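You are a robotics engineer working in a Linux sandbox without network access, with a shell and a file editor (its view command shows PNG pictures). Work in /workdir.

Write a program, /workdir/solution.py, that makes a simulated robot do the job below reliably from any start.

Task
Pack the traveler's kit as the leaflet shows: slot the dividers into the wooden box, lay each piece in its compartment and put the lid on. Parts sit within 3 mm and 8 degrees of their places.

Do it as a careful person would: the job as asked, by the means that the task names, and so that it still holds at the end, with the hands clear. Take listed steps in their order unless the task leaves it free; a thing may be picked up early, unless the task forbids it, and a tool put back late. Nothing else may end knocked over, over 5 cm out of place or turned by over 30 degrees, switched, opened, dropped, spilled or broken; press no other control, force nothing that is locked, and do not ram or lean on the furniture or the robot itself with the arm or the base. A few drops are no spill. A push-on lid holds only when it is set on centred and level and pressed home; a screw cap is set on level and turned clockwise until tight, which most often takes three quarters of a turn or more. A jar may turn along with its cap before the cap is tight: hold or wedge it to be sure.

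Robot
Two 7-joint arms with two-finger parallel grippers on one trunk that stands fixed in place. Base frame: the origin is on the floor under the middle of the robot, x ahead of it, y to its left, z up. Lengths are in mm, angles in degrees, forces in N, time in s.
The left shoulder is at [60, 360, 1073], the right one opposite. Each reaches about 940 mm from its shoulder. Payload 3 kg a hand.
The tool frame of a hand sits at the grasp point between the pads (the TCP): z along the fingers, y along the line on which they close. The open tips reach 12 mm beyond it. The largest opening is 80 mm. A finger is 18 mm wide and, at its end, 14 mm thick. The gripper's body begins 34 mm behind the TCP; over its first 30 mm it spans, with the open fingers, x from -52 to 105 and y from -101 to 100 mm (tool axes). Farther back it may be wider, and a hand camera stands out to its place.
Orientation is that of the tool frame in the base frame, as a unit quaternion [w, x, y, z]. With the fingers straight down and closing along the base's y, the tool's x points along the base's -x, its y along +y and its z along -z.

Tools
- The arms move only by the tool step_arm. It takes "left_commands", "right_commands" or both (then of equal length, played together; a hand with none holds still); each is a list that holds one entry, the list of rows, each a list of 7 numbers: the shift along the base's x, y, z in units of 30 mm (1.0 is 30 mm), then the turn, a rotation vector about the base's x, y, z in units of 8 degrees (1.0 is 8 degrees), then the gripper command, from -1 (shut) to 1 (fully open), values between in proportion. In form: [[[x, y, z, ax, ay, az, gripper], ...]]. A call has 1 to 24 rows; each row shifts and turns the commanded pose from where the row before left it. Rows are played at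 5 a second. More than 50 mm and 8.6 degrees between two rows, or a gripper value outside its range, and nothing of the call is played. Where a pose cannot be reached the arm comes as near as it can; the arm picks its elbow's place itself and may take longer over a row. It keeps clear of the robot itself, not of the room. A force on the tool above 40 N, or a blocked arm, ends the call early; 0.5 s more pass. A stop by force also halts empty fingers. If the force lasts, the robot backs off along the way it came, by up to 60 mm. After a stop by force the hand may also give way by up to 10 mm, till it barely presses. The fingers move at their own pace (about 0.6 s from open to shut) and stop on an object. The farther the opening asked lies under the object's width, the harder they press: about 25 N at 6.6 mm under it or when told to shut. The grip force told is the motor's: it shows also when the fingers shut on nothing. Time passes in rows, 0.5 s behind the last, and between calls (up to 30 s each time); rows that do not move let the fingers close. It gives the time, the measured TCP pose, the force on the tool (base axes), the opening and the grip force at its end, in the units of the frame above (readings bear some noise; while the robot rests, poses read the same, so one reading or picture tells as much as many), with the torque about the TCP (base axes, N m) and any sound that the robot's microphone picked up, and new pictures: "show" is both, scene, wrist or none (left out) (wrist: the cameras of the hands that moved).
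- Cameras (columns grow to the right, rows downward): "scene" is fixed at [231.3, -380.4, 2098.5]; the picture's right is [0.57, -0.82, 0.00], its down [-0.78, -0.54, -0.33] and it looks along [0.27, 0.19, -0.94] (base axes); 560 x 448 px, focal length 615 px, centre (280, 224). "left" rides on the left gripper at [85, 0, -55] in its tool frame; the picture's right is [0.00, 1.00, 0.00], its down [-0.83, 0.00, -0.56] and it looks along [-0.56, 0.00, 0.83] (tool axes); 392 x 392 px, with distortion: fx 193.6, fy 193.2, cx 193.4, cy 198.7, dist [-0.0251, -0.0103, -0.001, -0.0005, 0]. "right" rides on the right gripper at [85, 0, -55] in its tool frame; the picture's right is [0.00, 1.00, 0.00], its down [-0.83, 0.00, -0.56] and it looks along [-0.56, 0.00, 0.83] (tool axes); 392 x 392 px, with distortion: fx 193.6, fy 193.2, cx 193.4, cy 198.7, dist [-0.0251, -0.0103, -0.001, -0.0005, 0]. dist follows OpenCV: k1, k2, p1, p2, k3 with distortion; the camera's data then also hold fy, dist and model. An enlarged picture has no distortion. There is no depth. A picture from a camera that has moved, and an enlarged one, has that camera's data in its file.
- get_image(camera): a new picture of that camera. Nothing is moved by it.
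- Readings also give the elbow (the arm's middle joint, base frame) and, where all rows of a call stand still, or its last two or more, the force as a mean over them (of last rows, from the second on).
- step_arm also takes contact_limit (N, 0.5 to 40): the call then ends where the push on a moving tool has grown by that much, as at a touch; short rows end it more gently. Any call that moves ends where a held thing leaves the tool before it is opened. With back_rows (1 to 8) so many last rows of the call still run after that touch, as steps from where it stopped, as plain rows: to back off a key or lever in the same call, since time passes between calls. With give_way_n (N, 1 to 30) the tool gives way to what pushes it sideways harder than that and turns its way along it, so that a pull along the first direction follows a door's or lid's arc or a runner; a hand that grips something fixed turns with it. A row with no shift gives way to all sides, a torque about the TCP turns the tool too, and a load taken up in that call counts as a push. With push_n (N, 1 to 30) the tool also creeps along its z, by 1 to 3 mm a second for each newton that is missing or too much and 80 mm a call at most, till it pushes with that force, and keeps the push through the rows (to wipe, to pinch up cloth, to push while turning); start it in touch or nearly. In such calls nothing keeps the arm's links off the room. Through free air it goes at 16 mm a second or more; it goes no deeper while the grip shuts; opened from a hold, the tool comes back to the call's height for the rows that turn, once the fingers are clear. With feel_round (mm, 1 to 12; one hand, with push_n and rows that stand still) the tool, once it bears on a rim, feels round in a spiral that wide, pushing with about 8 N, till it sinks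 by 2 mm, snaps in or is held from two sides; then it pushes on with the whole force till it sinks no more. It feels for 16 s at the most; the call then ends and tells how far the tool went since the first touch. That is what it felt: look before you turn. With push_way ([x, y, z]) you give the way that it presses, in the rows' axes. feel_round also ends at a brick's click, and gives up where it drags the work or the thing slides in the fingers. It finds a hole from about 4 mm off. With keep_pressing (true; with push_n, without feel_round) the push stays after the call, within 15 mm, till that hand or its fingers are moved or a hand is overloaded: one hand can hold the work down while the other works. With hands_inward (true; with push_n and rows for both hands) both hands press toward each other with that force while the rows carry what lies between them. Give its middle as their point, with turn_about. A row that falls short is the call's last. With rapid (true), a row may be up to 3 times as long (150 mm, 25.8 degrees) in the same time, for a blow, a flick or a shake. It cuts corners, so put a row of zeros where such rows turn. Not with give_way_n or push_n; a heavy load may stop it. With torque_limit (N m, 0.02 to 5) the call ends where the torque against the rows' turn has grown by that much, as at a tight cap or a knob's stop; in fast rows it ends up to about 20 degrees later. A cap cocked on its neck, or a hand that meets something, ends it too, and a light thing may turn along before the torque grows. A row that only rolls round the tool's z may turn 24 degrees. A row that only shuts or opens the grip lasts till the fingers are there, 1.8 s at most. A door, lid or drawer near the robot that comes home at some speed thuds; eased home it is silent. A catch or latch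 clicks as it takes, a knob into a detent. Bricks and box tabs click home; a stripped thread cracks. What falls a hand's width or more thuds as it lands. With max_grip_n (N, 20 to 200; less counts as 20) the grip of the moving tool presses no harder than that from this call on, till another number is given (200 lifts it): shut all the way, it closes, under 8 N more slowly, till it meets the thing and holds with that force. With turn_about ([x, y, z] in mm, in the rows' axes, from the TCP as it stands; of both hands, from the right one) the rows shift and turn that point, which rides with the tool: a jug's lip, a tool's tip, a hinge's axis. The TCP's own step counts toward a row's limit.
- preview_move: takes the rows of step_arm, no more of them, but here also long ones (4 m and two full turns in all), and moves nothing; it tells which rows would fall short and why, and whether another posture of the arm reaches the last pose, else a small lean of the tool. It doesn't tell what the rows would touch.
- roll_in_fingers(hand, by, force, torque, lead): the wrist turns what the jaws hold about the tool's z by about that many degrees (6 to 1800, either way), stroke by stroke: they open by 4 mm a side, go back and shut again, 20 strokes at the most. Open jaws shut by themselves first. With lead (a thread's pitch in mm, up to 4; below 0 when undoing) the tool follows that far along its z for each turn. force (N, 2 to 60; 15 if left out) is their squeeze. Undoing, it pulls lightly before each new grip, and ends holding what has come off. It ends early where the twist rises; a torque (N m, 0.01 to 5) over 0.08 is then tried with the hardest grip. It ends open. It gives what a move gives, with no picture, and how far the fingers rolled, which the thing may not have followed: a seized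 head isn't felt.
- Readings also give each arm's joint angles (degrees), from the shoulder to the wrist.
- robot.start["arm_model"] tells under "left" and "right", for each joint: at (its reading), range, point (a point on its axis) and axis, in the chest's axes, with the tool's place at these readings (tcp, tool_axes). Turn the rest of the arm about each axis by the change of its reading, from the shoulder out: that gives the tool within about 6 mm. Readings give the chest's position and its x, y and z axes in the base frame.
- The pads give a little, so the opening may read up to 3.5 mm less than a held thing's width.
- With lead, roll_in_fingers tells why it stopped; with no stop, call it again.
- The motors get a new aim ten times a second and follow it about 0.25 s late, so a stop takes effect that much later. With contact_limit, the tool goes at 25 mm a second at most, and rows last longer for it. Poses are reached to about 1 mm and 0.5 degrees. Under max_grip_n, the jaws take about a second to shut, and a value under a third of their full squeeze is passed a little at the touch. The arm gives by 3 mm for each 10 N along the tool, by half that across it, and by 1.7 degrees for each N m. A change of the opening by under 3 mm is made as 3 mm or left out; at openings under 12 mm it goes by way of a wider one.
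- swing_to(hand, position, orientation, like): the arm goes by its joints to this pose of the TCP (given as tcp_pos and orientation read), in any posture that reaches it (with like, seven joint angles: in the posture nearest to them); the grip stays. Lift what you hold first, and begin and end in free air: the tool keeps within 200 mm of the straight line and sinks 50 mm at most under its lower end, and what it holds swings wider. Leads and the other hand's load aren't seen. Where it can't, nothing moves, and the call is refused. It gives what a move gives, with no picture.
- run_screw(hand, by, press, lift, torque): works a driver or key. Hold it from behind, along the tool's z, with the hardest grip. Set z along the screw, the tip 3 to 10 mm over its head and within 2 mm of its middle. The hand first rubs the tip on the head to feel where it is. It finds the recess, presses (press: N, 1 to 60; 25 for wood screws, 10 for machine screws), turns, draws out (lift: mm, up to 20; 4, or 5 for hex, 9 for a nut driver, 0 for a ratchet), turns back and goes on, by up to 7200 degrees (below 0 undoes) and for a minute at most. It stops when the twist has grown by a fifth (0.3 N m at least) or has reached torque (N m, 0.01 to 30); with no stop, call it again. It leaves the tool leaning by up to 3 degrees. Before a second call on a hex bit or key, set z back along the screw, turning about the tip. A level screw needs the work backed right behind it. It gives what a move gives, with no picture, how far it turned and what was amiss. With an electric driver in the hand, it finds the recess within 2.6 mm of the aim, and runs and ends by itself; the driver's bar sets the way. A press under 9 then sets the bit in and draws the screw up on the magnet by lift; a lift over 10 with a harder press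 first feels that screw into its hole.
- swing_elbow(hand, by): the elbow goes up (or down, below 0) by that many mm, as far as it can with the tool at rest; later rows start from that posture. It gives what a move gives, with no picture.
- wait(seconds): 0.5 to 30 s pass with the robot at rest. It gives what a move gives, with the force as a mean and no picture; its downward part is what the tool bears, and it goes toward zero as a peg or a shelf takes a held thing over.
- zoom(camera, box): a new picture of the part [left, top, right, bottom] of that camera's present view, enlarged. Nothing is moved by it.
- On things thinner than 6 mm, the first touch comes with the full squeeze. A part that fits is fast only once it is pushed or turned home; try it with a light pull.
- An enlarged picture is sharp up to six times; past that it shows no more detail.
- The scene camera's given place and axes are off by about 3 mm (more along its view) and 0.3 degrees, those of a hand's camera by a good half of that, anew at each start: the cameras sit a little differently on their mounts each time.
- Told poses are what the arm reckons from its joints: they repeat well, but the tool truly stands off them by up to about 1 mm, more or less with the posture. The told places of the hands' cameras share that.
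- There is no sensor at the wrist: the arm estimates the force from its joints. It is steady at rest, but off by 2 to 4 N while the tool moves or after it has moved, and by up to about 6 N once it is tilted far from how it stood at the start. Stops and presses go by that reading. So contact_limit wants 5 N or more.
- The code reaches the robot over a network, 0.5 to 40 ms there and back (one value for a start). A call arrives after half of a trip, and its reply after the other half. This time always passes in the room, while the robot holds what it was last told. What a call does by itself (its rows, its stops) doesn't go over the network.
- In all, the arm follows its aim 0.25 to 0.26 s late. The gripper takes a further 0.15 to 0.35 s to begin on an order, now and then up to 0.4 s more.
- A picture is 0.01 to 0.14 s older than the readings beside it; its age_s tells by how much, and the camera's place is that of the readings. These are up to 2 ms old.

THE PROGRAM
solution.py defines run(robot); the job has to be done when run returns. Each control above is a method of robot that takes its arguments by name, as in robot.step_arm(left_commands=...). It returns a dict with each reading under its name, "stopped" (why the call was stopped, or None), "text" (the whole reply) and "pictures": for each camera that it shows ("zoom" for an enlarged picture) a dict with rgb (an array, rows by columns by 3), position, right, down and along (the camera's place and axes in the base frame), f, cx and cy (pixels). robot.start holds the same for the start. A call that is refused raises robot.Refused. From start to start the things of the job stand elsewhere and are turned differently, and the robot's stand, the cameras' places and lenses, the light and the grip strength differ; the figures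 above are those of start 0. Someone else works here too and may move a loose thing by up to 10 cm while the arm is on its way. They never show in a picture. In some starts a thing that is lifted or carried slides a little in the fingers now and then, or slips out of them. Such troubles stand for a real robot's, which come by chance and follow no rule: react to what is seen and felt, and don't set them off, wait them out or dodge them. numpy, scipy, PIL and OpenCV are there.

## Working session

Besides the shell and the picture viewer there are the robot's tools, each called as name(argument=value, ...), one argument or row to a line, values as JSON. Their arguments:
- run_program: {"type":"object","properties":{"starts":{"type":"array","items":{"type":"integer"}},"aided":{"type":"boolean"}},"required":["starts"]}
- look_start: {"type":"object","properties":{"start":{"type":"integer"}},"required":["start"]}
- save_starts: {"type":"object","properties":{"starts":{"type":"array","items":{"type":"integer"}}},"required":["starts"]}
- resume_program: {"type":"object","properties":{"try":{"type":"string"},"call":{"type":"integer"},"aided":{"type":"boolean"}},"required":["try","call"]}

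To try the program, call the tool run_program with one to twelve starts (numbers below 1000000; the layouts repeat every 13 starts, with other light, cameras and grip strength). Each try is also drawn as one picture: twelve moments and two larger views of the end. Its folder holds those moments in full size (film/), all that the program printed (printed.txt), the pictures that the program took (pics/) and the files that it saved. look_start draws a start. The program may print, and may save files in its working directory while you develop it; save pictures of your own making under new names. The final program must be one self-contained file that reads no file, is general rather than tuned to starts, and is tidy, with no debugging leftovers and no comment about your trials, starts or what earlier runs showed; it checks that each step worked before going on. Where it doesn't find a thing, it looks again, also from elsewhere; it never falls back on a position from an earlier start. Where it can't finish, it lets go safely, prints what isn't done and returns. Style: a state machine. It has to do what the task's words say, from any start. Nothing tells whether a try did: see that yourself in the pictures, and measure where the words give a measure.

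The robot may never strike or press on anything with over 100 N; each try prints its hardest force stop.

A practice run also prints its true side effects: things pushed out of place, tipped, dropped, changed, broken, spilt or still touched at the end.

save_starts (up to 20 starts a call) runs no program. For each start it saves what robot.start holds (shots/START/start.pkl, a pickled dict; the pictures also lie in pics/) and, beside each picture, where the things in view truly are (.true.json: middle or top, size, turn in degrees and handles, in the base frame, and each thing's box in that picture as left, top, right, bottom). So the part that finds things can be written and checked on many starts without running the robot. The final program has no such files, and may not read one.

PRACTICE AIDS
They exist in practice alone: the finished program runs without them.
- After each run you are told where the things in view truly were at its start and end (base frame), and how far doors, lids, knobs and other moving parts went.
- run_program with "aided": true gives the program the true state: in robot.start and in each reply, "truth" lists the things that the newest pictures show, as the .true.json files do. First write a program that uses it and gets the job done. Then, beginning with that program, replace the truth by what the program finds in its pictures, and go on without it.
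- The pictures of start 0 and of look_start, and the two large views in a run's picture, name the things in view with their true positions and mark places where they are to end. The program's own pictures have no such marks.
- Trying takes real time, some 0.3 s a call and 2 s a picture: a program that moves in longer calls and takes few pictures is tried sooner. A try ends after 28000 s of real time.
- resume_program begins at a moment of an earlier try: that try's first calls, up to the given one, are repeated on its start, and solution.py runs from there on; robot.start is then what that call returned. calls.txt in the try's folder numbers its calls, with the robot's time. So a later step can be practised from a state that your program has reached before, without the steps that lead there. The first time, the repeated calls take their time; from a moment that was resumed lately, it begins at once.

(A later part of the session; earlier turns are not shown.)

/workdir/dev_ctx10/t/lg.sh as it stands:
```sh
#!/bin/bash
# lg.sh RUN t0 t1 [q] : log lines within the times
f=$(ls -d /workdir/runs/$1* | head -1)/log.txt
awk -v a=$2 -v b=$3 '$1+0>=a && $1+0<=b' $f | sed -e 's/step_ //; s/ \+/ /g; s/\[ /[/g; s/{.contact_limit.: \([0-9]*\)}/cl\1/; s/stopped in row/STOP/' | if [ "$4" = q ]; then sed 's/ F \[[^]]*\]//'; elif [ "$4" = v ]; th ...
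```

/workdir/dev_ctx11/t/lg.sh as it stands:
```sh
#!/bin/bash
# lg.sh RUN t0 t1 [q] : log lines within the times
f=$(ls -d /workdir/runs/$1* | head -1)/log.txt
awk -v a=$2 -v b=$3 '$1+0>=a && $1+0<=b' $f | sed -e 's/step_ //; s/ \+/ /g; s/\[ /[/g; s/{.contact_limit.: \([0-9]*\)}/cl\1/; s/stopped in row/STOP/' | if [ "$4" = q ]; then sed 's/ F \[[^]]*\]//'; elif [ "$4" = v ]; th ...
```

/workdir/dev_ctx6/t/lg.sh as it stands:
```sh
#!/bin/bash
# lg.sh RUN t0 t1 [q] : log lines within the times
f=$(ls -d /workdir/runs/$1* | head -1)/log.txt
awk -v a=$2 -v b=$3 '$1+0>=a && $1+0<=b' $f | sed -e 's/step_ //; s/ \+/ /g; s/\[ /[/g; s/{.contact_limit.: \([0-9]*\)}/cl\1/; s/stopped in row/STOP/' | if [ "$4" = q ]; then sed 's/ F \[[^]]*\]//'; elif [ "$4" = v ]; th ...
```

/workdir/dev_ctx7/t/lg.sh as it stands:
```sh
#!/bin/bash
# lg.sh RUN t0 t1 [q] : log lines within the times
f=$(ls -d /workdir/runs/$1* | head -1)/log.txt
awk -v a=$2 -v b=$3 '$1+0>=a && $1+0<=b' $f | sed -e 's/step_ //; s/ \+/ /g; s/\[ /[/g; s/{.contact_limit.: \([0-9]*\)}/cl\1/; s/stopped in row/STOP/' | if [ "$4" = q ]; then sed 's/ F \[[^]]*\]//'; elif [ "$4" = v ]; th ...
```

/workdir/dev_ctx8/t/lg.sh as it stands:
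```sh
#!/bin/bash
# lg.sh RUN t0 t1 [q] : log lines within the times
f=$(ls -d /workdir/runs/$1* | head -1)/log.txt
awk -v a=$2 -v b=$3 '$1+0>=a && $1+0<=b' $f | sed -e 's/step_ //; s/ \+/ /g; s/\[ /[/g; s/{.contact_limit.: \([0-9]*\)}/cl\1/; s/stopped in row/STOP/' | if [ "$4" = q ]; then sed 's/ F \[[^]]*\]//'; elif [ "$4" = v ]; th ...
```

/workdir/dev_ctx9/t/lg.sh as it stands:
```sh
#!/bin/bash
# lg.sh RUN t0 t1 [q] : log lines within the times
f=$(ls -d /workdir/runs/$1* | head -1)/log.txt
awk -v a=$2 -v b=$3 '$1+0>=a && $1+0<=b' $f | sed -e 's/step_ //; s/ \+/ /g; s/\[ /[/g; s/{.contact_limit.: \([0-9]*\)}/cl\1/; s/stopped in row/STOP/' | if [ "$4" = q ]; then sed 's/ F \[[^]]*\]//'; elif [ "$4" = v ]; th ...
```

run_program(
  starts=[199,191,171,212,179,193,167,157,164,148,143,137],
  aided=true,
)

```text
start 199: the program ran to its end; ended at 701 s after 582 calls; force stops 0; side effects: none; picture: runs/053_start199/film.png
truly, at the start (base frame, mm): keepsake box middle [740.0, -222.0, 760.0], turned -91.0 degrees; long divider middle [683.0, 70.0, 755.0], turned -88.0 degrees; short divider middle [615.0, 68.0, 755.0], turned -88.0 degrees; short divider middle [649.0, 69.0, 755.0], turned -88.0 degrees; bee seal tin middle [881.0, -251.0, 748.0], turned 26.0 degrees; tree seal tin middle [606.0, -402.0, 748.0], turned -94.0 degrees; teal washi tape middle [809.0, -517.0, 747.0], turned 174.0 degrees; postage stamp box middle [644.0, -583.0, 748.0], turned 174.0 degrees; pink ticket bundle middle [856.0, -423.0, 748.0], turned 136.0 degrees; manila tag bundle middle [683.0, -411.0, 747.0], turned 3.0 degrees; red washi tape middle [780.0, -452.0, 747.0], turned 159.0 degrees; little brass key middle [609.0, -237.0, 753.0], turned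 -112.0 degrees; keepsake box lid middle [823.0, 61.0, 756.0], turned -94.0 degrees; divider rest middle [649.0, 69.0, 746.0], turned -88.0 degrees; teal box inner wall middle [735.0, 227.0, 741.0], turned to -0.0 degrees (shut 90.0, open 0.0); teal box wall top middle [735.0, 257.0, 741.0], turned to -0.0 degrees (shut 90.0, open 0.0)
truly, at the end (base frame, mm): keepsake box middle [743.0, -222.0, 760.0], turned -91.0 degrees; long divider middle [744.0, -222.0, 756.0], turned -91.0 degrees; short divider middle [744.0, -178.0, 756.0], turned 179.0 degrees; short divider middle [743.0, -247.0, 756.0], turned 179.0 degrees; bee seal tin middle [778.0, -144.0, 753.0], turned -91.0 degrees; pink ticket bundle middle [776.0, -292.0, 753.0], turned -91.0 degrees; little brass key middle [709.0, -291.0, 762.0], turned -91.0 degrees; keepsake box lid middle [744.0, -223.0, 790.0], turned -91.0 degrees; key rest middle [609.0, -235.0, 745.0], turned -112.0 degrees; teal box left side middle [606.0, 389.0, 741.0], turned to 0.0 degrees (shut 90.0, open 0.0); teal box left front ear middle [607.0, 287.0, 741.0], turned to -0.0 degrees (shut 90.0, open 0.0); teal box middle [735.0, 389.0, 741.0], turned 0.0 degrees; teal box back wall middle [735.0, 491.0, 741.0], turned to -0.0 degrees (shut 90.0, open 0.0)
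truly, parts that move: teal box inner wall turns from 90 (shut) to 0 (open) degrees: -0 at the start, -0 to -0 on the way, -0 at the end; teal box wall top turns from 90 (shut) to 0 (open) degrees: -0 at the start, -0 to -0 on the way, -0 at the end; teal box left front ear turns from 90 (shut) to 0 (open) degrees: -0 at the start, -0 to -0 on the way, -0 at the end; teal box left side turns from 90 (shut) to 0 (open) degrees: 0 at the start, 0 to 0 on the way, 0 at the end; teal box left back ear turns from 90 (shut) to 0 (open) degrees: 0 at the start, 0 to 0 on the way, 0 at the end; teal box back wall turns from 90 (shut) to 0 (open) degrees: -0 at the start, -0 to -0 on the way, -0 at the end

pics 126 cpu 26

start 191: the program ran to its end; ended at 799 s after 639 calls; force stops 1, the hardest at 40 N; side effects: none; picture: runs/053_start191/film.png
truly, at the start (base frame, mm): keepsake box middle [778.0, -140.0, 760.0], turned 78.0 degrees; long divider middle [670.0, 150.0, 755.0], turned -97.0 degrees; short divider middle [602.0, 159.0, 755.0], turned -97.0 degrees; short divider middle [636.0, 155.0, 755.0], turned -97.0 degrees; bee seal tin middle [915.0, -200.0, 748.0], turned 169.0 degrees; tree seal tin middle [600.0, -487.0, 748.0], turned 44.0 degrees; teal washi tape middle [673.0, -336.0, 747.0], turned -7.0 degrees; postage stamp box middle [802.0, -320.0, 748.0], turned 177.0 degrees; pink ticket bundle middle [592.0, -380.0, 748.0], turned 179.0 degrees; manila tag bundle middle [900.0, -484.0, 747.0], turned -163.0 degrees; red washi tape middle [711.0, -440.0, 747.0], turned 116.0 degrees; little brass key middle [587.0, -82.0, 753.0], turned -78.0 degrees; keepsake box lid middle [805.0, 138.0, 756.0], turned -91.0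 degrees; divider rest middle [636.0, 155.0, 746.0], turned -97.0 degrees; teal box inner wall middle [735.0, 327.0, 741.0], turned to -0.0 degrees (shut 90.0, open 0.0); key rest middle [586.0, -81.0, 745.0], turned -78.0 degrees
truly, at the end (base frame, mm): keepsake box middle [747.0, -121.0, 760.0], turned 98.0 degrees; long divider middle [747.0, -121.0, 756.0], turned 98.0 degrees; short divider middle [753.0, -165.0, 756.0], turned -172.0 degrees; short divider middle [744.0, -97.0, 756.0], turned -172.0 degrees; bee seal tin middle [723.0, -203.0, 753.0], turned 97.0 degrees; teal washi tape middle [714.0, -136.0, 752.0], turned -119.0 degrees; postage stamp box middle [782.0, -127.0, 753.0], turned 98.0 degrees; manila tag bundle middle [772.0, -47.0, 752.0], turned 98.0 degrees; little brass key middle [771.0, -48.0, 762.0], turned 98.0 degrees; keepsake box lid middle [747.0, -121.0, 790.0], turned -82.0 degrees; teal box left front ear middle [607.0, 387.0, 741.0], turned to -0.0 degrees (shut 90.0, open 0.0); teal box left side middle [606.0, 489.0, 741.0], turned to 0.0 degrees (shut 90.0, open 0.0); teal box left back ear middle [607.0, 590.0, 741.0], turned to 0.0 degrees (shut 90.0, open 0.0); key rest middle [586.0, -81.0, 745.0], turned -78.0 degrees; teal box front wall middle [735.0, 387.0, 741.0], turned to -0.0 degrees (shut 90.0, open 0.0); teal box middle [735.0, 489.0, 741.0], turned 0.0 degrees
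truly, parts that move: teal box inner wall turns from 90 (shut) to 0 (open) degrees: -0 at the start, -0 to -0 on the way, -0 at the end; teal box left front ear turns from 90 (shut) to 0 (open) degrees: -0 at the start, -0 to -0 on the way, -0 at the end; teal box left side turns from 90 (shut) to 0 (open) degrees: 0 at the start, 0 to 0 on the way, 0 at the end; teal box left back ear turns from 90 (shut) to 0 (open) degrees: 0 at the start, 0 to 0 on the way, 0 at the end; teal box wall top turns from 90 (shut) to 0 (open) degrees: -0 at the start, -0 to -0 on the way, -0 at the end; teal box front wall turns from 90 (shut) to 0 (open) degrees: -0 at the start, -0 to -0 on the way, -0 at the end
268 Setback: the fingers found no bee tin.
pics 131 cpu 30

start 171: the program ran to its end; ended at 705 s after 584 calls; force stops 0; side effects: none; picture: runs/053_start171/film.png
truly, at the start (base frame, mm): keepsake box middle [824.0, -139.0, 760.0], turned -89.0 degrees; long divider middle [657.0, 49.0, 755.0], turned -89.0 degrees; short divider middle [589.0, 48.0, 755.0], turned -89.0 degrees; short divider middle [623.0, 49.0, 755.0], turned -89.0 degrees; bee seal tin middle [709.0, -136.0, 748.0], turned -69.0 degrees; tree seal tin middle [594.0, -492.0, 748.0], turned -32.0 degrees; teal washi tape middle [810.0, -453.0, 747.0], turned 35.0 degrees; postage stamp box middle [596.0, -247.0, 748.0], turned 171.0 degrees; pink ticket bundle middle [643.0, -368.0, 748.0], turned -115.0 degrees; manila tag bundle middle [781.0, -342.0, 747.0], turned -58.0 degrees; red washi tape middle [852.0, -318.0, 747.0], turned -6.0 degrees; little brass key middle [587.0, -153.0, 753.0], turned -98.0 degrees; keepsake box lid middle [786.0, 132.0,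 756.0], turned -102.0 degrees; divider rest middle [623.0, 49.0, 746.0], turned -89.0 degrees; key rest middle [586.0, -152.0, 745.0], turned -98.0 degrees; teal box left front ear middle [607.0, 387.0, 741.0], turned to -0.0 degrees (shut 90.0, open 0.0)
truly, at the end (base frame, mm): keepsake box middle [744.0, -138.0, 760.0], turned -90.0 degrees; long divider middle [744.0, -138.0, 756.0], turned -90.0 degrees; short divider middle [744.0, -162.0, 756.0], turned -180.0 degrees; short divider middle [744.0, -93.0, 756.0], turned -180.0 degrees; bee seal tin middle [777.0, -60.0, 753.0], turned -89.0 degrees; teal washi tape middle [779.0, -128.0, 752.0], turned -129.0 degrees; postage stamp box middle [709.0, -127.0, 753.0], turned -89.0 degrees; pink ticket bundle middle [779.0, -208.0, 753.0], turned -90.0 degrees; manila tag bundle middle [710.0, -208.0, 752.0], turned -90.0 degrees; red washi tape middle [778.0, -127.0, 767.0], turned 55.0 degrees; little brass key middle [712.0, -208.0, 762.0], turned -90.0 degrees; keepsake box lid middle [745.0, -139.0, 790.0], turned -90.0 degrees; key rest middle [586.0, -152.0, 745.0], turned -98.0 degrees; teal box left front ear middle [607.0, 387.0, 741.0], turned to -0.0 degrees (shut 90.0, open 0.0); teal box left side middle [606.0, 489.0, 741.0], turned to 0.0 degrees (shut 90.0, open 0.0); teal box left back ear middle [607.0, 590.0, 741.0], turned to 0.0 degrees (shut 90.0, open 0.0)
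truly, parts that move: teal box left front ear turns from 90 (shut) to 0 (open) degrees: -0 at the start, -0 to -0 on the way, -0 at the end; teal box left side turns from 90 (shut) to 0 (open) degrees: 0 at the start, 0 to 0 on the way, 0 at the end; teal box left back ear turns from 90 (shut) to 0 (open) degrees: 0 at the start, 0 to 0 on the way, 0 at the end; teal box inner wall turns from 90 (shut) to 0 (open) degrees: -0 at the start, -0 to -0 on the way, -0 at the end; teal box wall top turns from 90 (shut) to 0 (open) degrees: -0 at the start, -0 to -0 on the way, -0 at the end

pics 129 cpu 29

start 212: the program ran to its end; ended at 709 s after 597 calls; force stops 0; side effects: none; picture: runs/053_start212/film.png
truly, at the start (base frame, mm): keepsake box middle [740.0, -222.0, 760.0], turned -91.0 degrees; long divider middle [683.0, 70.0, 755.0], turned -88.0 degrees; short divider middle [615.0, 68.0, 755.0], turned -88.0 degrees; short divider middle [649.0, 69.0, 755.0], turned -88.0 degrees; bee seal tin middle [881.0, -251.0, 748.0], turned 26.0 degrees; tree seal tin middle [606.0, -402.0, 748.0], turned -94.0 degrees; teal washi tape middle [809.0, -517.0, 747.0], turned 174.0 degrees; postage stamp box middle [644.0, -583.0, 748.0], turned 174.0 degrees; pink ticket bundle middle [856.0, -423.0, 748.0], turned 136.0 degrees; manila tag bundle middle [683.0, -411.0, 747.0], turned 3.0 degrees; red washi tape middle [780.0, -452.0, 747.0], turned 159.0 degrees; little brass key middle [609.0, -237.0, 753.0], turned -112.0 degrees; keepsake box lid middle [823.0, 61.0, 756.0], turned -94.0 degrees; divider rest middle [649.0, 69.0, 746.0], turned -88.0 degrees; teal box inner wall middle [735.0, 227.0, 741.0], turned to -0.0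 degrees (shut 90.0, open 0.0); key rest middle [609.0, -235.0, 745.0], turned -112.0 degrees
truly, at the end (base frame, mm): keepsake box middle [740.0, -221.0, 760.0], turned -91.0 degrees; long divider middle [740.0, -220.0, 756.0], turned -91.0 degrees; short divider middle [740.0, -245.0, 756.0], turned 179.0 degrees; short divider middle [741.0, -176.0, 756.0], turned 179.0 degrees; bee seal tin middle [775.0, -141.0, 753.0], turned -90.0 degrees; teal washi tape middle [774.0, -210.0, 752.0], turned 84.0 degrees; pink ticket bundle middle [774.0, -290.0, 753.0], turned -91.0 degrees; manila tag bundle middle [705.0, -289.0, 752.0], turned -91.0 degrees; red washi tape middle [774.0, -211.0, 767.0], turned 69.0 degrees; little brass key middle [706.0, -290.0, 762.0], turned -91.0 degrees; keepsake box lid middle [740.0, -221.0, 790.0], turned -90.0 degrees; key rest middle [609.0, -235.0, 745.0], turned -112.0 degrees; teal box left side middle [606.0, 389.0, 741.0], turned to 0.0 degrees (shut 90.0, open 0.0); teal box left front ear middle [607.0, 287.0, 741.0], turned to -0.0 degrees (shut 90.0, open 0.0); teal box middle [735.0, 389.0, 741.0], turned 0.0 degrees; teal box back wall middle [735.0, 491.0, 741.0], turned to -0.0 degrees (shut 90.0, open 0.0)
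truly, parts that move: teal box inner wall turns from 90 (shut) to 0 (open) degrees: -0 at the start, -0 to -0 on the way, -0 at the end; teal box left front ear turns from 90 (shut) to 0 (open) degrees: -0 at the start, -0 to -0 on the way, -0 at the end; teal box left side turns from 90 (shut) to 0 (open) degrees: 0 at the start, 0 to 0 on the way, 0 at the end; teal box left back ear turns from 90 (shut) to 0 (open) degrees: 0 at the start, 0 to 0 on the way, 0 at the end; teal box wall top turns from 90 (shut) to 0 (open) degrees: -0 at the start, -0 to -0 on the way, -0 at the end; teal box back wall turns from 90 (shut) to 0 (open) degrees: -0 at the start, -0 to -0 on the way, -0 at the end

pics 128 cpu 26

start 179: the program ran to its end; ended at 751 s after 624 calls; force stops 0; side effects: none; picture: runs/053_start179/film.png
truly, at the start (base frame, mm): keepsake box middle [822.0, -175.0, 760.0], turned -94.0 degrees; long divider middle [681.0, 100.0, 755.0], turned -98.0 degrees; short divider middle [613.0, 109.0, 755.0], turned -98.0 degrees; short divider middle [647.0, 104.0, 755.0], turned -98.0 degrees; bee seal tin middle [896.0, -469.0, 748.0], turned 110.0 degrees; tree seal tin middle [586.0, -432.0, 748.0], turned -15.0 degrees; teal washi tape middle [693.0, -348.0, 747.0], turned 130.0 degrees; postage stamp box middle [684.0, -201.0, 748.0], turned -83.0 degrees; pink ticket bundle middle [707.0, -427.0, 748.0], turned 46.0 degrees; manila tag bundle middle [858.0, -379.0, 747.0], turned 159.0 degrees; red washi tape middle [698.0, -513.0, 747.0], turned 148.0 degrees; little brass key middle [594.0, -101.0, 753.0], turned -77.0 degrees; keepsake box lid middle [826.0, 84.0, 756.0], turned -89.0 degrees; divider rest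 middle [647.0, 104.0, 746.0], turned -98.0 degrees; teal box inner wall middle [735.0, 277.0, 741.0], turned to -0.0 degrees (shut 90.0, open 0.0); teal box left front ear middle [607.0, 337.0, 741.0], turned to -0.0 degrees (shut 90.0, open 0.0)
truly, at the end (base frame, mm): keepsake box middle [711.0, -165.0, 760.0], turned -94.0 degrees; long divider middle [710.0, -165.0, 756.0], turned -94.0 degrees; short divider middle [709.0, -189.0, 756.0], turned 176.0 degrees; short divider middle [714.0, -120.0, 756.0], turned 176.0 degrees; bee seal tin middle [751.0, -89.0, 753.0], turned -94.0 degrees; teal washi tape middle [746.0, -157.0, 752.0], turned 36.0 degrees; postage stamp box middle [677.0, -153.0, 753.0], turned -94.0 degrees; manila tag bundle middle [672.0, -233.0, 752.0], turned -94.0 degrees; little brass key middle [672.0, -232.0, 762.0], turned -94.0 degrees; keepsake box lid middle [711.0, -165.0, 790.0], turned -94.0 degrees; teal box left side middle [606.0, 439.0, 741.0], turned to 0.0 degrees (shut 90.0, open 0.0); teal box left front ear middle [607.0, 337.0, 741.0], turned to -0.0 degrees (shut 90.0, open 0.0); teal box left back ear middle [607.0, 540.0, 741.0], turned to 0.0 degrees (shut 90.0, open 0.0); key rest middle [593.0, -100.0, 745.0], turned -77.0 degrees; teal box left lid wing middle [616.0, 643.0, 741.0], turned to 0.0 degrees (shut 90.0, open 0.0); teal box middle [735.0, 439.0, 741.0], turned 0.0 degrees
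truly, parts that move: teal box inner wall turns from 90 (shut) to 0 (open) degrees: -0 at the start, -0 to -0 on the way, -0 at the end; teal box left front ear turns from 90 (shut) to 0 (open) degrees: -0 at the start, -0 to -0 on the way, -0 at the end; teal box left side turns from 90 (shut) to 0 (open) degrees: 0 at the start, 0 to 0 on the way, 0 at the end; teal box left back ear turns from 90 (shut) to 0 (open) degrees: 0 at the start, 0 to 0 on the way, 0 at the end; teal box wall top turns from 90 (shut) to 0 (open) degrees: -0 at the start, -0 to -0 on the way, -0 at the end; teal box left lid wing turns from 90 (shut) to 0 (open) degrees: 0 at the start, 0 to 0 on the way, 0 at the end

pics 129 cpu 29

start 193: the program ran to its end; ended at 519 s after 366 calls; force stops 0; side effects: none; picture: runs/053_start193/film.png
truly, at the start (base frame, mm): keepsake box middle [800.0, -153.0, 760.0], turned 43.0 degrees; long divider middle [637.0, 121.0, 755.0], turned -89.0 degrees; short divider middle [569.0, 120.0, 755.0], turned -89.0 degrees; short divider middle [603.0, 120.0, 755.0], turned -89.0 degrees; bee seal tin middle [570.0, -193.0, 748.0], turned -122.0 degrees; tree seal tin middle [805.0, -473.0, 748.0], turned 10.0 degrees; teal washi tape middle [684.0, -462.0, 747.0], turned -25.0 degrees; postage stamp box middle [651.0, -357.0, 748.0], turned 68.0 degrees; pink ticket bundle middle [609.0, -70.0, 748.0], turned 13.0 degrees; manila tag bundle middle [883.0, -423.0, 747.0], turned 5.0 degrees; red washi tape middle [842.0, -347.0, 747.0], turned -36.0 degrees; little brass key middle [631.0, -161.0, 753.0], turned -90.0 degrees; keepsake box lid middle [810.0, 127.0, 756.0], turned -96.0 degrees; divider rest middle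 [603.0, 120.0, 746.0], turned -89.0 degrees; key rest middle [630.0, -160.0, 745.0], turned -90.0 degrees; teal box left front ear middle [607.0, 387.0, 741.0], turned to -0.0 degrees (shut 90.0, open 0.0)
truly, at the end (base frame, mm): keepsake box middle [761.0, -142.0, 760.0], turned 89.0 degrees; long divider middle [762.0, -142.0, 756.0], turned 89.0 degrees; short divider middle [762.0, -117.0, 756.0], turned 179.0 degrees; short divider middle [761.0, -187.0, 756.0], turned 178.0 degrees; bee seal tin middle [729.0, -226.0, 753.0], turned 143.0 degrees; tree seal tin middle [805.0, -473.0, 748.0], turned 10.0 degrees; teal washi tape middle [684.0, -462.0, 747.0], turned -25.0 degrees; postage stamp box middle [651.0, -357.0, 748.0], turned 68.0 degrees; pink ticket bundle middle [609.0, -70.0, 748.0], turned 13.0 degrees; manila tag bundle middle [883.0, -423.0, 747.0], turned 5.0 degrees; red washi tape middle [842.0, -347.0, 747.0], turned -36.0 degrees; little brass key middle [631.0, -161.0, 753.0], turned -90.0 degrees; keepsake box lid middle [810.0, 127.0, 756.0], turned -96.0 degrees; teal box left front ear middle [607.0, 387.0, 741.0], turned to -0.0 degrees (shut 90.0, open 0.0); teal box left side middle [606.0, 489.0, 741.0], turned to 0.0 degrees (shut 90.0, open 0.0); key rest middle [630.0, -160.0, 745.0], turned -90.0 degrees
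truly, parts that move: teal box left front ear turns from 90 (shut) to 0 (open) degrees: -0 at the start, -0 to -0 on the way, -0 at the end; teal box left side turns from 90 (shut) to 0 (open) degrees: 0 at the start, 0 to 0 on the way, 0 at the end; teal box inner wall turns from 90 (shut) to 0 (open) degrees: -0 at the start, -0 to -0 on the way, -0 at the end; teal box wall top turns from 90 (shut) to 0 (open) degrees: -0 at the start, -0 to -0 on the way, -0 at the end
298 bee  [5.1 0. ] 1
316 bee  [-3.9  0.3] 0
330 bee  [-1.4 -0.7] 6
351 bee  [ 0.1 -0.7] -141
375 bee  [-3.4 -4.7] -88
413 bee  [5.1 1.4] 86
452 bee  [-5.2  1.7] -85
488 bee  [7.5 7.2] 15
514 bee  [-5.7 -4.4] 54
Not done: bee tin, tree tin, teal tape, stamp box, pink tickets, manila tags, red tape, key, lid
pics 71 cpu 25

start 167: the program ran to its end; ended at 770 s after 617 calls; force stops 0; side effects: none; picture: runs/053_start167/film.png
truly, at the start (base frame, mm): keepsake box middle [800.0, -153.0, 760.0], turned 43.0 degrees; long divider middle [637.0, 121.0, 755.0], turned -89.0 degrees; short divider middle [569.0, 120.0, 755.0], turned -89.0 degrees; short divider middle [603.0, 120.0, 755.0], turned -89.0 degrees; bee seal tin middle [570.0, -193.0, 748.0], turned -122.0 degrees; tree seal tin middle [805.0, -473.0, 748.0], turned 10.0 degrees; teal washi tape middle [684.0, -462.0, 747.0], turned -25.0 degrees; postage stamp box middle [651.0, -357.0, 748.0], turned 68.0 degrees; pink ticket bundle middle [609.0, -70.0, 748.0], turned 13.0 degrees; manila tag bundle middle [883.0, -423.0, 747.0], turned 5.0 degrees; red washi tape middle [842.0, -347.0, 747.0], turned -36.0 degrees; little brass key middle [631.0, -161.0, 753.0], turned -90.0 degrees; keepsake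 box lid middle [810.0, 127.0, 756.0], turned -96.0 degrees; divider rest middle [603.0, 120.0, 746.0], turned -89.0 degrees; key rest middle [630.0, -160.0, 745.0], turned -90.0 degrees; teal box left front ear middle [607.0, 387.0, 741.0], turned to -0.0 degrees (shut 90.0, open 0.0)
truly, at the end (base frame, mm): keepsake box middle [761.0, -145.0, 760.0], turned 89.0 degrees; long divider middle [761.0, -145.0, 756.0], turned 89.0 degrees; short divider middle [760.0, -190.0, 756.0], turned 179.0 degrees; short divider middle [761.0, -121.0, 756.0], turned 179.0 degrees; bee seal tin middle [725.0, -224.0, 753.0], turned 90.0 degrees; tree seal tin middle [794.0, -225.0, 753.0], turned 88.0 degrees; teal washi tape middle [727.0, -155.0, 752.0], turned 170.0 degrees; postage stamp box middle [795.0, -156.0, 753.0], turned 90.0 degrees; pink ticket bundle middle [728.0, -74.0, 753.0], turned 89.0 degrees; manila tag bundle middle [796.0, -76.0, 752.0], turned 89.0 degrees; red washi tape middle [727.0, -155.0, 767.0], turned 54.0 degrees; little brass key middle [795.0, -75.0, 762.0], turned 90.0 degrees; keepsake box lid middle [761.0, -145.0, 790.0], turned -91.0 degrees; teal box left front ear middle [607.0, 387.0, 741.0], turned to -0.0 degrees (shut 90.0, open 0.0); teal box left side middle [606.0, 489.0, 741.0], turned to 0.0 degrees (shut 90.0, open 0.0); key rest middle [630.0, -160.0, 745.0], turned -90.0 degrees
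truly, parts that move: teal box left front ear turns from 90 (shut) to 0 (open) degrees: -0 at the start, -0 to -0 on the way, -0 at the end; teal box left side turns from 90 (shut) to 0 (open) degrees: 0 at the start, 0 to 0 on the way, 0 at the end; teal box inner wall turns from 90 (shut) to 0 (open) degrees: -0 at the start, -0 to -0 on the way, -0 at the end; teal box wall top turns from 90 (shut) to 0 (open) degrees: -0 at the start, -0 to -0 on the way, -0 at the end

pics 127 cpu 28

start 157: the program ran to its end; ended at 908 s after 718 calls; force stops 0; side effects: none; picture: runs/053_start157/film.png
truly, at the start (base frame, mm): keepsake box middle [795.0, -131.0, 760.0], turned -92.0 degrees; long divider middle [671.0, 136.0, 755.0], turned -79.0 degrees; short divider middle [605.0, 123.0, 755.0], turned -79.0 degrees; short divider middle [638.0, 130.0, 755.0], turned -79.0 degrees; bee seal tin middle [896.0, -335.0, 748.0], turned 111.0 degrees; tree seal tin middle [833.0, -459.0, 748.0], turned 161.0 degrees; teal washi tape middle [913.0, -122.0, 747.0], turned 162.0 degrees; postage stamp box middle [613.0, -37.0, 748.0], turned -133.0 degrees; pink ticket bundle middle [627.0, -424.0, 748.0], turned 36.0 degrees; manila tag bundle middle [781.0, -364.0, 747.0], turned -44.0 degrees; red washi tape middle [600.0, -257.0, 747.0], turned -128.0 degrees; little brass key middle [671.0, -240.0, 753.0], turned -73.0 degrees; keepsake box lid middle [824.0, 148.0, 756.0], turned -105.0 degrees; key rest middle [670.0, -239.0, 745.0], turned -73.0 degrees; divider rest middle [638.0, 130.0, 746.0], turned -79.0 degrees; teal box left front ear middle [607.0, 387.0, 741.0], turned to -0.0 degrees (shut 90.0, open 0.0)
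truly, at the end (base frame, mm): keepsake box middle [704.0, -64.0, 760.0], turned -37.0 degrees; long divider middle [704.0, -64.0, 756.0], turned -37.0 degrees; short divider middle [723.0, -78.0, 756.0], turned -126.0 degrees; short divider middle [668.0, -37.0, 756.0], turned -127.0 degrees; bee seal tin middle [661.0, 12.0, 753.0], turned -37.0 degrees; tree seal tin middle [619.0, -45.0, 753.0], turned -36.0 degrees; postage stamp box middle [674.0, -85.0, 753.0], turned -36.0 degrees; manila tag bundle middle [739.0, -132.0, 752.0], turned -37.0 degrees; red washi tape middle [715.0, -29.0, 767.0], turned -164.0 degrees; little brass key middle [740.0, -131.0, 762.0], turned -36.0 degrees; keepsake box lid middle [704.0, -64.0, 790.0], turned -37.0 degrees; key rest middle [670.0, -239.0, 745.0], turned -73.0 degrees; teal box left front ear middle [607.0, 387.0, 741.0], turned to -0.0 degrees (shut 90.0, open 0.0); teal box left side middle [606.0, 489.0, 741.0], turned to 0.0 degrees (shut 90.0, open 0.0); teal box left back ear middle [607.0, 590.0, 741.0], turned to 0.0 degrees (shut 90.0, open 0.0); teal box front wall middle [735.0, 387.0, 741.0], turned to -0.0 degrees (shut 90.0, open 0.0)
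truly, parts that move: teal box left front ear turns from 90 (shut) to 0 (open) degrees: -0 at the start, -0 to -0 on the way, -0 at the end; teal box left side turns from 90 (shut) to 0 (open) degrees: 0 at the start, 0 to 0 on the way, 0 at the end; teal box inner wall turns from 90 (shut) to 0 (open) degrees: -0 at the start, -0 to -0 on the way, -0 at the end; teal box wall top turns from 90 (shut) to 0 (open) degrees: -0 at the start, -0 to -0 on the way, -0 at the end; teal box left back ear turns from 90 (shut) to 0 (open) degrees: 0 at the start, 0 to 0 on the way, 0 at the end; teal box front wall turns from 90 (shut) to 0 (open) degrees: -0 at the start, -0 to -0 on the way, -0 at the end
76 Setback: the box is not where it was.
350 Setback: the bee tin has moved in the fingers.
pics 147 cpu 48

start 164: the program ran to its end; ended at 810 s after 665 calls; force stops 0; side effects: none; picture: runs/053_start164/film.png
truly, at the start (base frame, mm): keepsake box middle [813.0, -147.0, 760.0], turned -80.0 degrees; long divider middle [665.0, 130.0, 755.0], turned -90.0 degrees; short divider middle [597.0, 129.0, 755.0], turned -90.0 degrees; short divider middle [631.0, 129.0, 755.0], turned -90.0 degrees; bee seal tin middle [715.0, -478.0, 748.0], turned -172.0 degrees; tree seal tin middle [795.0, -369.0, 748.0], turned 5.0 degrees; teal washi tape middle [791.0, -434.0, 747.0], turned -143.0 degrees; postage stamp box middle [655.0, -57.0, 748.0], turned 104.0 degrees; pink ticket bundle middle [605.0, -291.0, 748.0], turned -173.0 degrees; manila tag bundle middle [930.0, -338.0, 747.0], turned 133.0 degrees; red washi tape middle [855.0, -444.0, 747.0], turned 23.0 degrees; little brass key middle [618.0, -169.0, 753.0], turned -98.0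 degrees; keepsake box lid middle [805.0, 127.0, 756.0], turned -94.0 degrees; divider rest middle [631.0, 129.0, 746.0], turned -90.0 degrees; key rest middle [617.0, -168.0, 745.0], turned -98.0 degrees; teal box left front ear middle [607.0, 387.0, 741.0], turned to -0.0 degrees (shut 90.0, open 0.0)
truly, at the end (base frame, mm): keepsake box middle [763.0, -137.0, 760.0], turned -84.0 degrees; long divider middle [763.0, -137.0, 756.0], turned -84.0 degrees; short divider middle [765.0, -161.0, 756.0], turned -174.0 degrees; short divider middle [758.0, -93.0, 756.0], turned -174.0 degrees; tree seal tin middle [721.0, -63.0, 753.0], turned -84.0 degrees; teal washi tape middle [796.0, -123.0, 752.0], turned 132.0 degrees; postage stamp box middle [728.0, -130.0, 753.0], turned -84.0 degrees; pink ticket bundle middle [804.0, -202.0, 753.0], turned -84.0 degrees; manila tag bundle middle [736.0, -209.0, 752.0], turned -84.0 degrees; red washi tape middle [796.0, -123.0, 767.0], turned -61.0 degrees; little brass key middle [737.0, -210.0, 762.0], turned -84.0 degrees; keepsake box lid middle [763.0, -138.0, 790.0], turned -84.0 degrees; key rest middle [617.0, -168.0, 745.0], turned -98.0 degrees; teal box left front ear middle [607.0, 387.0, 741.0], turned to -0.0 degrees (shut 90.0, open 0.0); teal box left side middle [606.0, 489.0, 741.0], turned to 0.0 degrees (shut 90.0, open 0.0); teal box left back ear middle [607.0, 590.0, 741.0], turned to 0.0 degrees (shut 90.0, open 0.0)
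truly, parts that move: teal box left front ear turns from 90 (shut) to 0 (open) degrees: -0 at the start, -0 to -0 on the way, -0 at the end; teal box left side turns from 90 (shut) to 0 (open) degrees: 0 at the start, 0 to 0 on the way, 0 at the end; teal box left back ear turns from 90 (shut) to 0 (open) degrees: 0 at the start, 0 to 0 on the way, 0 at the end; teal box inner wall turns from 90 (shut) to 0 (open) degrees: -0 at the start, -0 to -0 on the way, -0 at the end; teal box wall top turns from 90 (shut) to 0 (open) degrees: -0 at the start, -0 to -0 on the way, -0 at the end

pics 136 cpu 31

start 148: the program ran to its end; ended at 807 s after 682 calls; force stops 0; side effects: none; picture: runs/053_start148/film.png
truly, at the start (base frame, mm): keepsake box middle [750.0, -150.0, 760.0], turned -93.0 degrees; long divider middle [688.0, 114.0, 755.0], turned -78.0 degrees; short divider middle [621.0, 100.0, 755.0], turned -78.0 degrees; short divider middle [654.0, 107.0, 755.0], turned -78.0 degrees; bee seal tin middle [882.0, -303.0, 748.0], turned -91.0 degrees; tree seal tin middle [715.0, -486.0, 748.0], turned -117.0 degrees; teal washi tape middle [647.0, -407.0, 747.0], turned -81.0 degrees; postage stamp box middle [867.0, -479.0, 748.0], turned 154.0 degrees; pink ticket bundle middle [629.0, -330.0, 748.0], turned 179.0 degrees; manila tag bundle middle [741.0, -406.0, 747.0], turned 152.0 degrees; red washi tape middle [727.0, -328.0, 747.0], turned 53.0 degrees; little brass key middle [593.0, -64.0, 753.0], turned -63.0 degrees; keepsake box lid middle [820.0, 151.0, 756.0], turned -90.0 degrees; divider rest middle [654.0, 107.0, 746.0], turned -78.0 degrees; key rest middle [591.0, -63.0, 745.0], turned -63.0 degrees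; teal box inner wall middle [735.0, 327.0, 741.0], turned to -0.0 degrees (shut 90.0, open 0.0)
truly, at the end (base frame, mm): keepsake box middle [751.0, -149.0, 760.0], turned -93.0 degrees; long divider middle [751.0, -149.0, 756.0], turned -93.0 degrees; short divider middle [750.0, -173.0, 756.0], turned 177.0 degrees; short divider middle [753.0, -105.0, 756.0], turned 177.0 degrees; bee seal tin middle [788.0, -72.0, 753.0], turned -92.0 degrees; teal washi tape middle [787.0, -140.0, 752.0], turned -174.0 degrees; postage stamp box middle [718.0, -136.0, 753.0], turned -92.0 degrees; pink ticket bundle middle [782.0, -220.0, 753.0], turned -92.0 degrees; manila tag bundle middle [714.0, -217.0, 752.0], turned -93.0 degrees; red washi tape middle [785.0, -141.0, 767.0], turned -39.0 degrees; little brass key middle [715.0, -219.0, 762.0], turned -93.0 degrees; keepsake box lid middle [751.0, -149.0, 790.0], turned -92.0 degrees; teal box left front ear middle [607.0, 387.0, 741.0], turned to -0.0 degrees (shut 90.0, open 0.0); teal box left side middle [606.0, 489.0, 741.0], turned to 0.0 degrees (shut 90.0, open 0.0); teal box left back ear middle [607.0, 590.0, 741.0], turned to 0.0 degrees (shut 90.0, open 0.0); key rest middle [591.0, -63.0, 745.0], turned -63.0 degrees
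truly, parts that move: teal box inner wall turns from 90 (shut) to 0 (open) degrees: -0 at the start, -0 to -0 on the way, -0 at the end; teal box left front ear turns from 90 (shut) to 0 (open) degrees: -0 at the start, -0 to -0 on the way, -0 at the end; teal box left side turns from 90 (shut) to 0 (open) degrees: 0 at the start, 0 to 0 on the way, 0 at the end; teal box left back ear turns from 90 (shut) to 0 (open) degrees: 0 at the start, 0 to 0 on the way, 0 at the end; teal box wall top turns from 90 (shut) to 0 (open) degrees: -0 at the start, -0 to -0 on the way, -0 at the end
257 Setback: the bee tin has moved in the fingers.
393 tree [-0.8  2.4] -1
pics 144 cpu 31

start 143: the program ran to its end; ended at 778 s after 624 calls; force stops 0; side effects: none; picture: runs/053_start143/film.png
truly, at the start (base frame, mm): keepsake box middle [772.0, -143.0, 760.0], turned -89.0 degrees; long divider middle [668.0, 153.0, 755.0], turned -99.0 degrees; short divider middle [601.0, 164.0, 755.0], turned -99.0 degrees; short divider middle [634.0, 158.0, 755.0], turned -99.0 degrees; bee seal tin middle [771.0, -343.0, 748.0], turned 51.0 degrees; tree seal tin middle [694.0, -400.0, 748.0], turned 107.0 degrees; teal washi tape middle [836.0, -382.0, 747.0], turned -91.0 degrees; postage stamp box middle [629.0, -236.0, 748.0], turned -45.0 degrees; pink ticket bundle middle [592.0, -390.0, 748.0], turned 144.0 degrees; manila tag bundle middle [644.0, -482.0, 747.0], turned 40.0 degrees; red washi tape middle [806.0, -471.0, 747.0], turned -8.0 degrees; little brass key middle [615.0, -28.0, 753.0], turned -84.0 degrees; keepsake box lid middle [825.0, 128.0, 756.0], turned -89.0 degrees; divider rest middle [634.0, 158.0, 746.0], turned -99.0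 degrees; key rest middle [613.0, -27.0, 745.0], turned -84.0 degrees; teal box inner wall middle [735.0, 327.0, 741.0], turned to -0.0 degrees (shut 90.0, open 0.0)
truly, at the end (base frame, mm): keepsake box middle [741.0, -123.0, 760.0], turned -89.0 degrees; long divider middle [740.0, -123.0, 756.0], turned -89.0 degrees; short divider middle [740.0, -78.0, 756.0], turned -179.0 degrees; short divider middle [741.0, -147.0, 756.0], turned -179.0 degrees; bee seal tin middle [774.0, -44.0, 753.0], turned -89.0 degrees; teal washi tape middle [776.0, -112.0, 752.0], turned -179.0 degrees; postage stamp box middle [706.0, -114.0, 753.0], turned -89.0 degrees; little brass key middle [708.0, -194.0, 762.0], turned -89.0 degrees; keepsake box lid middle [742.0, -124.0, 790.0], turned -89.0 degrees; teal box left front ear middle [607.0, 387.0, 741.0], turned to -0.0 degrees (shut 90.0, open 0.0); teal box left side middle [606.0, 489.0, 741.0], turned to 0.0 degrees (shut 90.0, open 0.0); teal box left back ear middle [607.0, 590.0, 741.0], turned to 0.0 degrees (shut 90.0, open 0.0); teal box front wall middle [735.0, 387.0, 741.0], turned to -0.0 degrees (shut 90.0, open 0.0); key rest middle [613.0, -27.0, 745.0], turned -84.0 degrees; teal box middle [735.0, 489.0, 741.0], turned 0.0 degrees; teal box wall top middle [735.0, 357.0, 741.0], turned to -0.0 degrees (shut 90.0, open 0.0)
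truly, parts that move: teal box inner wall turns from 90 (shut) to 0 (open) degrees: -0 at the start, -0 to -0 on the way, -0 at the end; teal box left front ear turns from 90 (shut) to 0 (open) degrees: -0 at the start, -0 to -0 on the way, -0 at the end; teal box left side turns from 90 (shut) to 0 (open) degrees: 0 at the start, 0 to 0 on the way, 0 at the end; teal box left back ear turns from 90 (shut) to 0 (open) degrees: 0 at the start, 0 to 0 on the way, 0 at the end; teal box wall top turns from 90 (shut) to 0 (open) degrees: -0 at the start, -0 to -0 on the way, -0 at the end; teal box front wall turns from 90 (shut) to 0 (open) degrees: -0 at the start, -0 to -0 on the way, -0 at the end
297 Setback: the tree tin is not where it was.
pics 134 cpu 32

start 137: the program ran to its end; ended at 1040 s after 922 calls; force stops 0; side effects: none; picture: runs/053_start137/film.png
truly, at the start (base frame, mm): keepsake box middle [782.0, -127.0, 760.0], turned -89.0 degrees; long divider middle [643.0, 134.0, 755.0], turned -95.0 degrees; short divider middle [575.0, 140.0, 755.0], turned -95.0 degrees; short divider middle [609.0, 137.0, 755.0], turned -95.0 degrees; bee seal tin middle [587.0, -448.0, 748.0], turned 6.0 degrees; tree seal tin middle [695.0, -289.0, 748.0], turned 170.0 degrees; teal washi tape middle [873.0, -305.0, 747.0], turned 47.0 degrees; postage stamp box middle [664.0, -152.0, 748.0], turned 18.0 degrees; pink ticket bundle middle [615.0, -364.0, 748.0], turned 23.0 degrees; manila tag bundle middle [720.0, -385.0, 747.0], turned -167.0 degrees; red washi tape middle [933.0, -458.0, 747.0], turned -34.0 degrees; little brass key middle [598.0, -66.0, 753.0], turned -65.0 degrees; keepsake box lid middle [792.0, 138.0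, 756.0], turned -83.0 degrees; divider rest middle [609.0, 137.0, 746.0], turned -95.0 degrees; key rest middle [597.0, -65.0, 745.0], turned -65.0 degrees; teal box inner wall middle [735.0, 327.0, 741.0], turned to -0.0 degrees (shut 90.0, open 0.0)
truly, at the end (base frame, mm): keepsake box middle [767.0, -128.0, 760.0], turned -74.0 degrees; long divider middle [766.0, -128.0, 756.0], turned -74.0 degrees; short divider middle [773.0, -151.0, 756.0], turned -164.0 degrees; short divider middle [754.0, -85.0, 756.0], turned -164.0 degrees; tree seal tin middle [711.0, -61.0, 753.0], turned -74.0 degrees; teal washi tape middle [796.0, -107.0, 752.0], turned -19.0 degrees; postage stamp box middle [730.0, -127.0, 753.0], turned -73.0 degrees; red washi tape middle [795.0, -109.0, 767.0], turned 178.0 degrees; little brass key middle [754.0, -204.0, 762.0], turned -73.0 degrees; keepsake box lid middle [767.0, -128.0, 790.0], turned -74.0 degrees; teal box left front ear middle [607.0, 387.0, 741.0], turned to -0.0 degrees (shut 90.0, open 0.0); teal box left side middle [606.0, 489.0, 741.0], turned to 0.0 degrees (shut 90.0, open 0.0); key rest middle [597.0, -65.0, 745.0], turned -65.0 degrees; teal box front wall middle [735.0, 387.0, 741.0], turned to -0.0 degrees (shut 90.0, open 0.0); teal box middle [735.0, 489.0, 741.0], turned 0.0 degrees; teal box wall top middle [735.0, 357.0, 741.0], turned to -0.0 degrees (shut 90.0, open 0.0)
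truly, parts that move: teal box inner wall turns from 90 (shut) to 0 (open) degrees: -0 at the start, -0 to -0 on the way, -0 at the end; teal box left front ear turns from 90 (shut) to 0 (open) degrees: -0 at the start, -0 to -0 on the way, -0 at the end; teal box left side turns from 90 (shut) to 0 (open) degrees: 0 at the start, 0 to 0 on the way, 0 at the end; teal box front wall turns from 90 (shut) to 0 (open) degrees: -0 at the start, -0 to -0 on the way, -0 at the end; teal box wall top turns from 90 (shut) to 0 (open) degrees: -0 at the start, -0 to -0 on the way, -0 at the end
327 tree [0.6 1.1] -11
502 Setback: the fingers found no manila tags.
595 Setback: the red tape is not where it was.
619 Setback: the red tape is not where it was.
643 Setback: the red tape is not where it was.
729 red  [ 3.  -9.1] 0
759 red  [2.5 1. ] 73
789 red  [4.5 3. ] 73
820 red  [-0.4 -5.3] 0
852 red  [ -4.4 -10.1] 0
880 red  [-6. -5.] 0
pics 216 cpu 43
```

```bash
cd /workdir; W=170 dev/t/lg.sh 053_start193 250 400 v | grep -v "sign\|box v" | head -60
```

```text
 252.9 fit49 second short divider v[33] q0.91 [761.5 -117.4 745.2] 178.6/0.0 moved [0. -0.3 0. ] 0.1 err [0.5 0.6 0.2] 0.6 tilt 0
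 252.9 off second short divider [0. -0.3 0. ] 0.1 lean 0.0
 252.9 STATE choose second short divider
 256.5 ident50 bee tin v[34] q0.94 [570. -192.4 740. ] -122.0/0.0 moved [0.9 0.3 0. ] -122.0 err [-0. 0.6 0. ] 0.0 tilt 0
 256.5 STATE plan_packing bee tin
 256.5 STATE fetch bee tin
 268.9 fit51 bee tin v[35] q0.60 [568.6 -192.4 740. ] -122.0/0.0 moved [0.7 -1.1 0. ] -0.0 err [-1.4 0.6 0. ] 0.0 tilt 0
 274.6 held52 bee tin v[36] q0.75 [569. -192.1 740.8] -122.0/1.0 moved [-0.5 0.1 0.8] -0.0 err [0.1 -0.1 0.8] -0.0 tilt 0
 274.6 slip xyz [0.7 -0.2 -0.8] pitch -1.0
 276.0 STATE lay bee tin
 286.4 held53 bee tin v[37] q0.82 [724.8 -219.8 810.1] 88.7/1.7 moved [0.9 -0.9 -0.3] -0.0 err [1.6 1. 0. ] -0.3 tilt 0
 286.4 slip xyz [-1. 0. 0.3] pitch -0.7
 286.4 seal moved False
 292.8 STATE choose bee tin
 292.8 STATE verify bee tin
 297.7 ident57 bee tin v[41] q0.65 [723.4 -220.4 747.8] 89.4/0.0 moved [5.1 0.2 0. ] 1.0 err [-0.6 -0.4 2.8] 0.4 tilt 0
 297.7 ident58 bee tin v[42] q0.68 [723.6 -220.5 747.8] 89.4/0.0 moved [5.1 0. 0. ] 1.0 err [-0.4 -0.5 2.8] 0.4 tilt 0
 297.7 ident59 bee tin v[42] q0.65 [723.6 -220.9 747.8] 93.0/0.0 moved [-0.4 -0.9 0. ] 93.0 err [-0.4 -0.9 2.8] 4.0 tilt 0
 297.7 off bee tin [5.1 0. 0. ] 1.0 lean 0.0
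 297.7 >> 298 bee [5.1 0. ] 1
 297.7 STATE drag bee tin
 309.1 STATE choose bee tin
 309.1 STATE verify bee tin
 315.6 ident62 bee tin v[45] q0.96 [723.7 -224. 745.4] 88.5/0.0 moved [-3.9 0.3 0. ] 0.0 err [0.7 -0. 0.4] 0.5 tilt 0
 315.6 off bee tin [-3.9 0.3 0. ] 0.0 lean 0.0
 315.6 >> 316 bee [-3.9 0.3] 0
 315.6 STATE drag bee tin
 325.2 STATE choose bee tin
 325.2 STATE verify bee tin
 330.2 ident65 bee tin v[48] q0.57 [724.1 -220.7 747.9] 88.5/0.0 moved [-1. -0.7 0. ] 0.0 err [0.1 0.3 2.9] 0.5 tilt 0
 330.2 ident66 bee tin v[49] q0.64 [724.1 -221.1 747.9] 94.5/0.0 moved [-1.4 -0.7 0. ] 6.0 err [0.1 -0.1 2.9] 6.5 tilt 0
 330.2 ident67 bee tin v[49] q0.65 [724.1 -221.1 747.9] 94.0/0.0 moved [0.1 -1.1 0. ] 94.0 err [0.1 -0.1 2.9] 6.0 tilt 0
 330.2 off bee tin [-1.4 -0.7 0. ] 5.5 lean 0.0
 330.2 >> 330 bee [-1.4 -0.7] 6
 330.2 STATE drag bee tin
 343.9 STATE choose bee tin
 343.9 STATE verify bee tin
 351.1 ident70 bee tin v[52] q0.53 [724.8 -219.8 747.9] 77.5/0.0 moved [0. -1.1 0. ] -11.0 err [-0.2 -0.8 2.9] 0.5 tilt 0
 351.1 ident71 bee tin v[53] q0.62 [724.9 -220. 747.9] 77.5/0.0 moved [-0.2 -1.2 0. ] -11.0 err [-0.1 -1. 2.9] 0.5 tilt 0
 351.1 ident72 bee tin v[53] q0.66 [724.4 -219.7 747.9] -53.0/0.0 moved [0.4 0.3 0. ] -53.0 err [-0.6 -0.7 2.9] -130.0 tilt 0
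 351.1 off bee tin [0.1 -0.7 0. ] -141.5 lean 0.0
 351.1 >> 351 bee [0.1 -0.7] -141
 351.1 STATE drag bee tin
 369.8 STATE choose bee tin
 369.8 STATE verify bee tin
 375.0 ident75 bee tin v[56] q0.82 [728.9 -223.3 745.2] 0.5/0.0 moved [-3.4 -4.7 0. ] -88.0 err [-0.1 -0.3 0.2] -0.5 tilt 0
 375.0 off bee tin [-3.4 -4.7 0. ] -88.0 lean 0.0
 375.0 >> 375 bee [-3.4 -4.7] -88
 375.0 STATE drag bee tin
```

```bash
cd /workdir; W=200 dev/t/lg.sh 053_start191 245 272 | head -40
```

```text
 245.4 #180 r n2 [777.9, -82.5, 945.6] yaw 20.9 lean 0.1 w 80.0 F [-0.3, -1.5, 0.6] 
 246.9 #181 r n5 [815.9, -217.5, 945.7] yaw 10.4 lean 0.1 w 80.0 F [-0.7, -0.7, 1.9] 
 247.9 ident50 bee tin v[34] q0.92 [915.5 -199.4 740. ] 169.0/0.0 moved [-0.6 -0.5 0. ] 169.0 err [0.5 0.6 0. ] 0.0 tilt 0
 247.9 STATE plan_packing bee tin
 247.9 STATE plan_clearing bee tin
 247.9 STATE fetch bee tin
 249.3 #184 r n1 [809.7, -218.1, 945.1] yaw 10.4 lean 0.1 w 50.0 F [-0.1, -1.3, 0.9] 
 251.7 #185 r n9 [810.0, -211.8, 945.4] yaw 63.0 lean 5.9 w 50.0 F [-0.6, -1.0, 0.1] 
 252.6 #186 swing r n0 [810.0, -211.5, 945.9] yaw 62.9 lean 5.7 w 50.0 F [-0.8, -1.1, 0.7] 
 255.6 #187 r n12 [810.0, -204.0, 945.4] yaw 133.8 lean 13.2 w 50.0 F [-1.0, -1.6, 1.1] 
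 256.5 #188 swing r n0 [809.6, -203.5, 945.5] yaw 133.7 lean 13.2 w 50.0 F [-1.0, -2.0, 0.8] 
 258.6 #189 r n8 [809.9, -199.3, 945.4] yaw 179.1 lean 17.8 w 50.0 F [-0.8, -1.1, 1.2] 
 259.5 #190 swing r n0 [809.7, -198.9, 945.7] yaw 179.1 lean 17.9 w 50.0 F [0.3, -1.6, 0.7] 
 261.0 #191 r n4 [913.2, -199.2, 945.5] yaw 178.9 lean 26.8 w 50.0 F [-2.2, -1.6, 0.8] 
 262.3 #192 r n4 [913.6, -199.7, 831.1] yaw 179.1 lean 26.9 w 50.0 F [-0.8, -0.7, 1.7] 
 263.3 fit51 bee tin v[35] q0.88 [914.7 -200. 740. ] 169.0/0.0 moved [0.7 0.7 0. ] -0.0 err [-0.3 0. 0. ] 0.0 tilt 0
 263.3 sign bee tin 0.0
 264.7 #195 r n4 [912.8, -199.9, 776.3] yaw 178.9 lean 26.9 w 50.0 F [-1.4, -1.5, 1.9] 
 266.6 #196 r n6 [912.6, -200.2, 757.6] yaw 178.9 lean 26.9 w 50.0 F [-1.9, -0.6, 1.1] cl10 
 267.9 #197 r n1 [912.6, -200.2, 757.7] yaw 178.9 lean 26.9 w 0.0 F [-1.9, -0.8, 1.0] 
 267.9 SETBACK the fingers found no bee tin
 267.9 >> Setback: the fingers found no bee tin.
 267.9 STATE recover bee tin
 268.8 #198 r n1 [912.6, -200.3, 757.6] yaw 178.9 lean 26.9 w 8.0 F [-1.9, -0.8, 0.9] 
 271.3 #199 r n10 [912.5, -200.1, 830.9] yaw 178.9 lean 26.9 w 8.0 F [-1.2, -1.2, -1.1] 
 271.3 STATE survey bee tin
```

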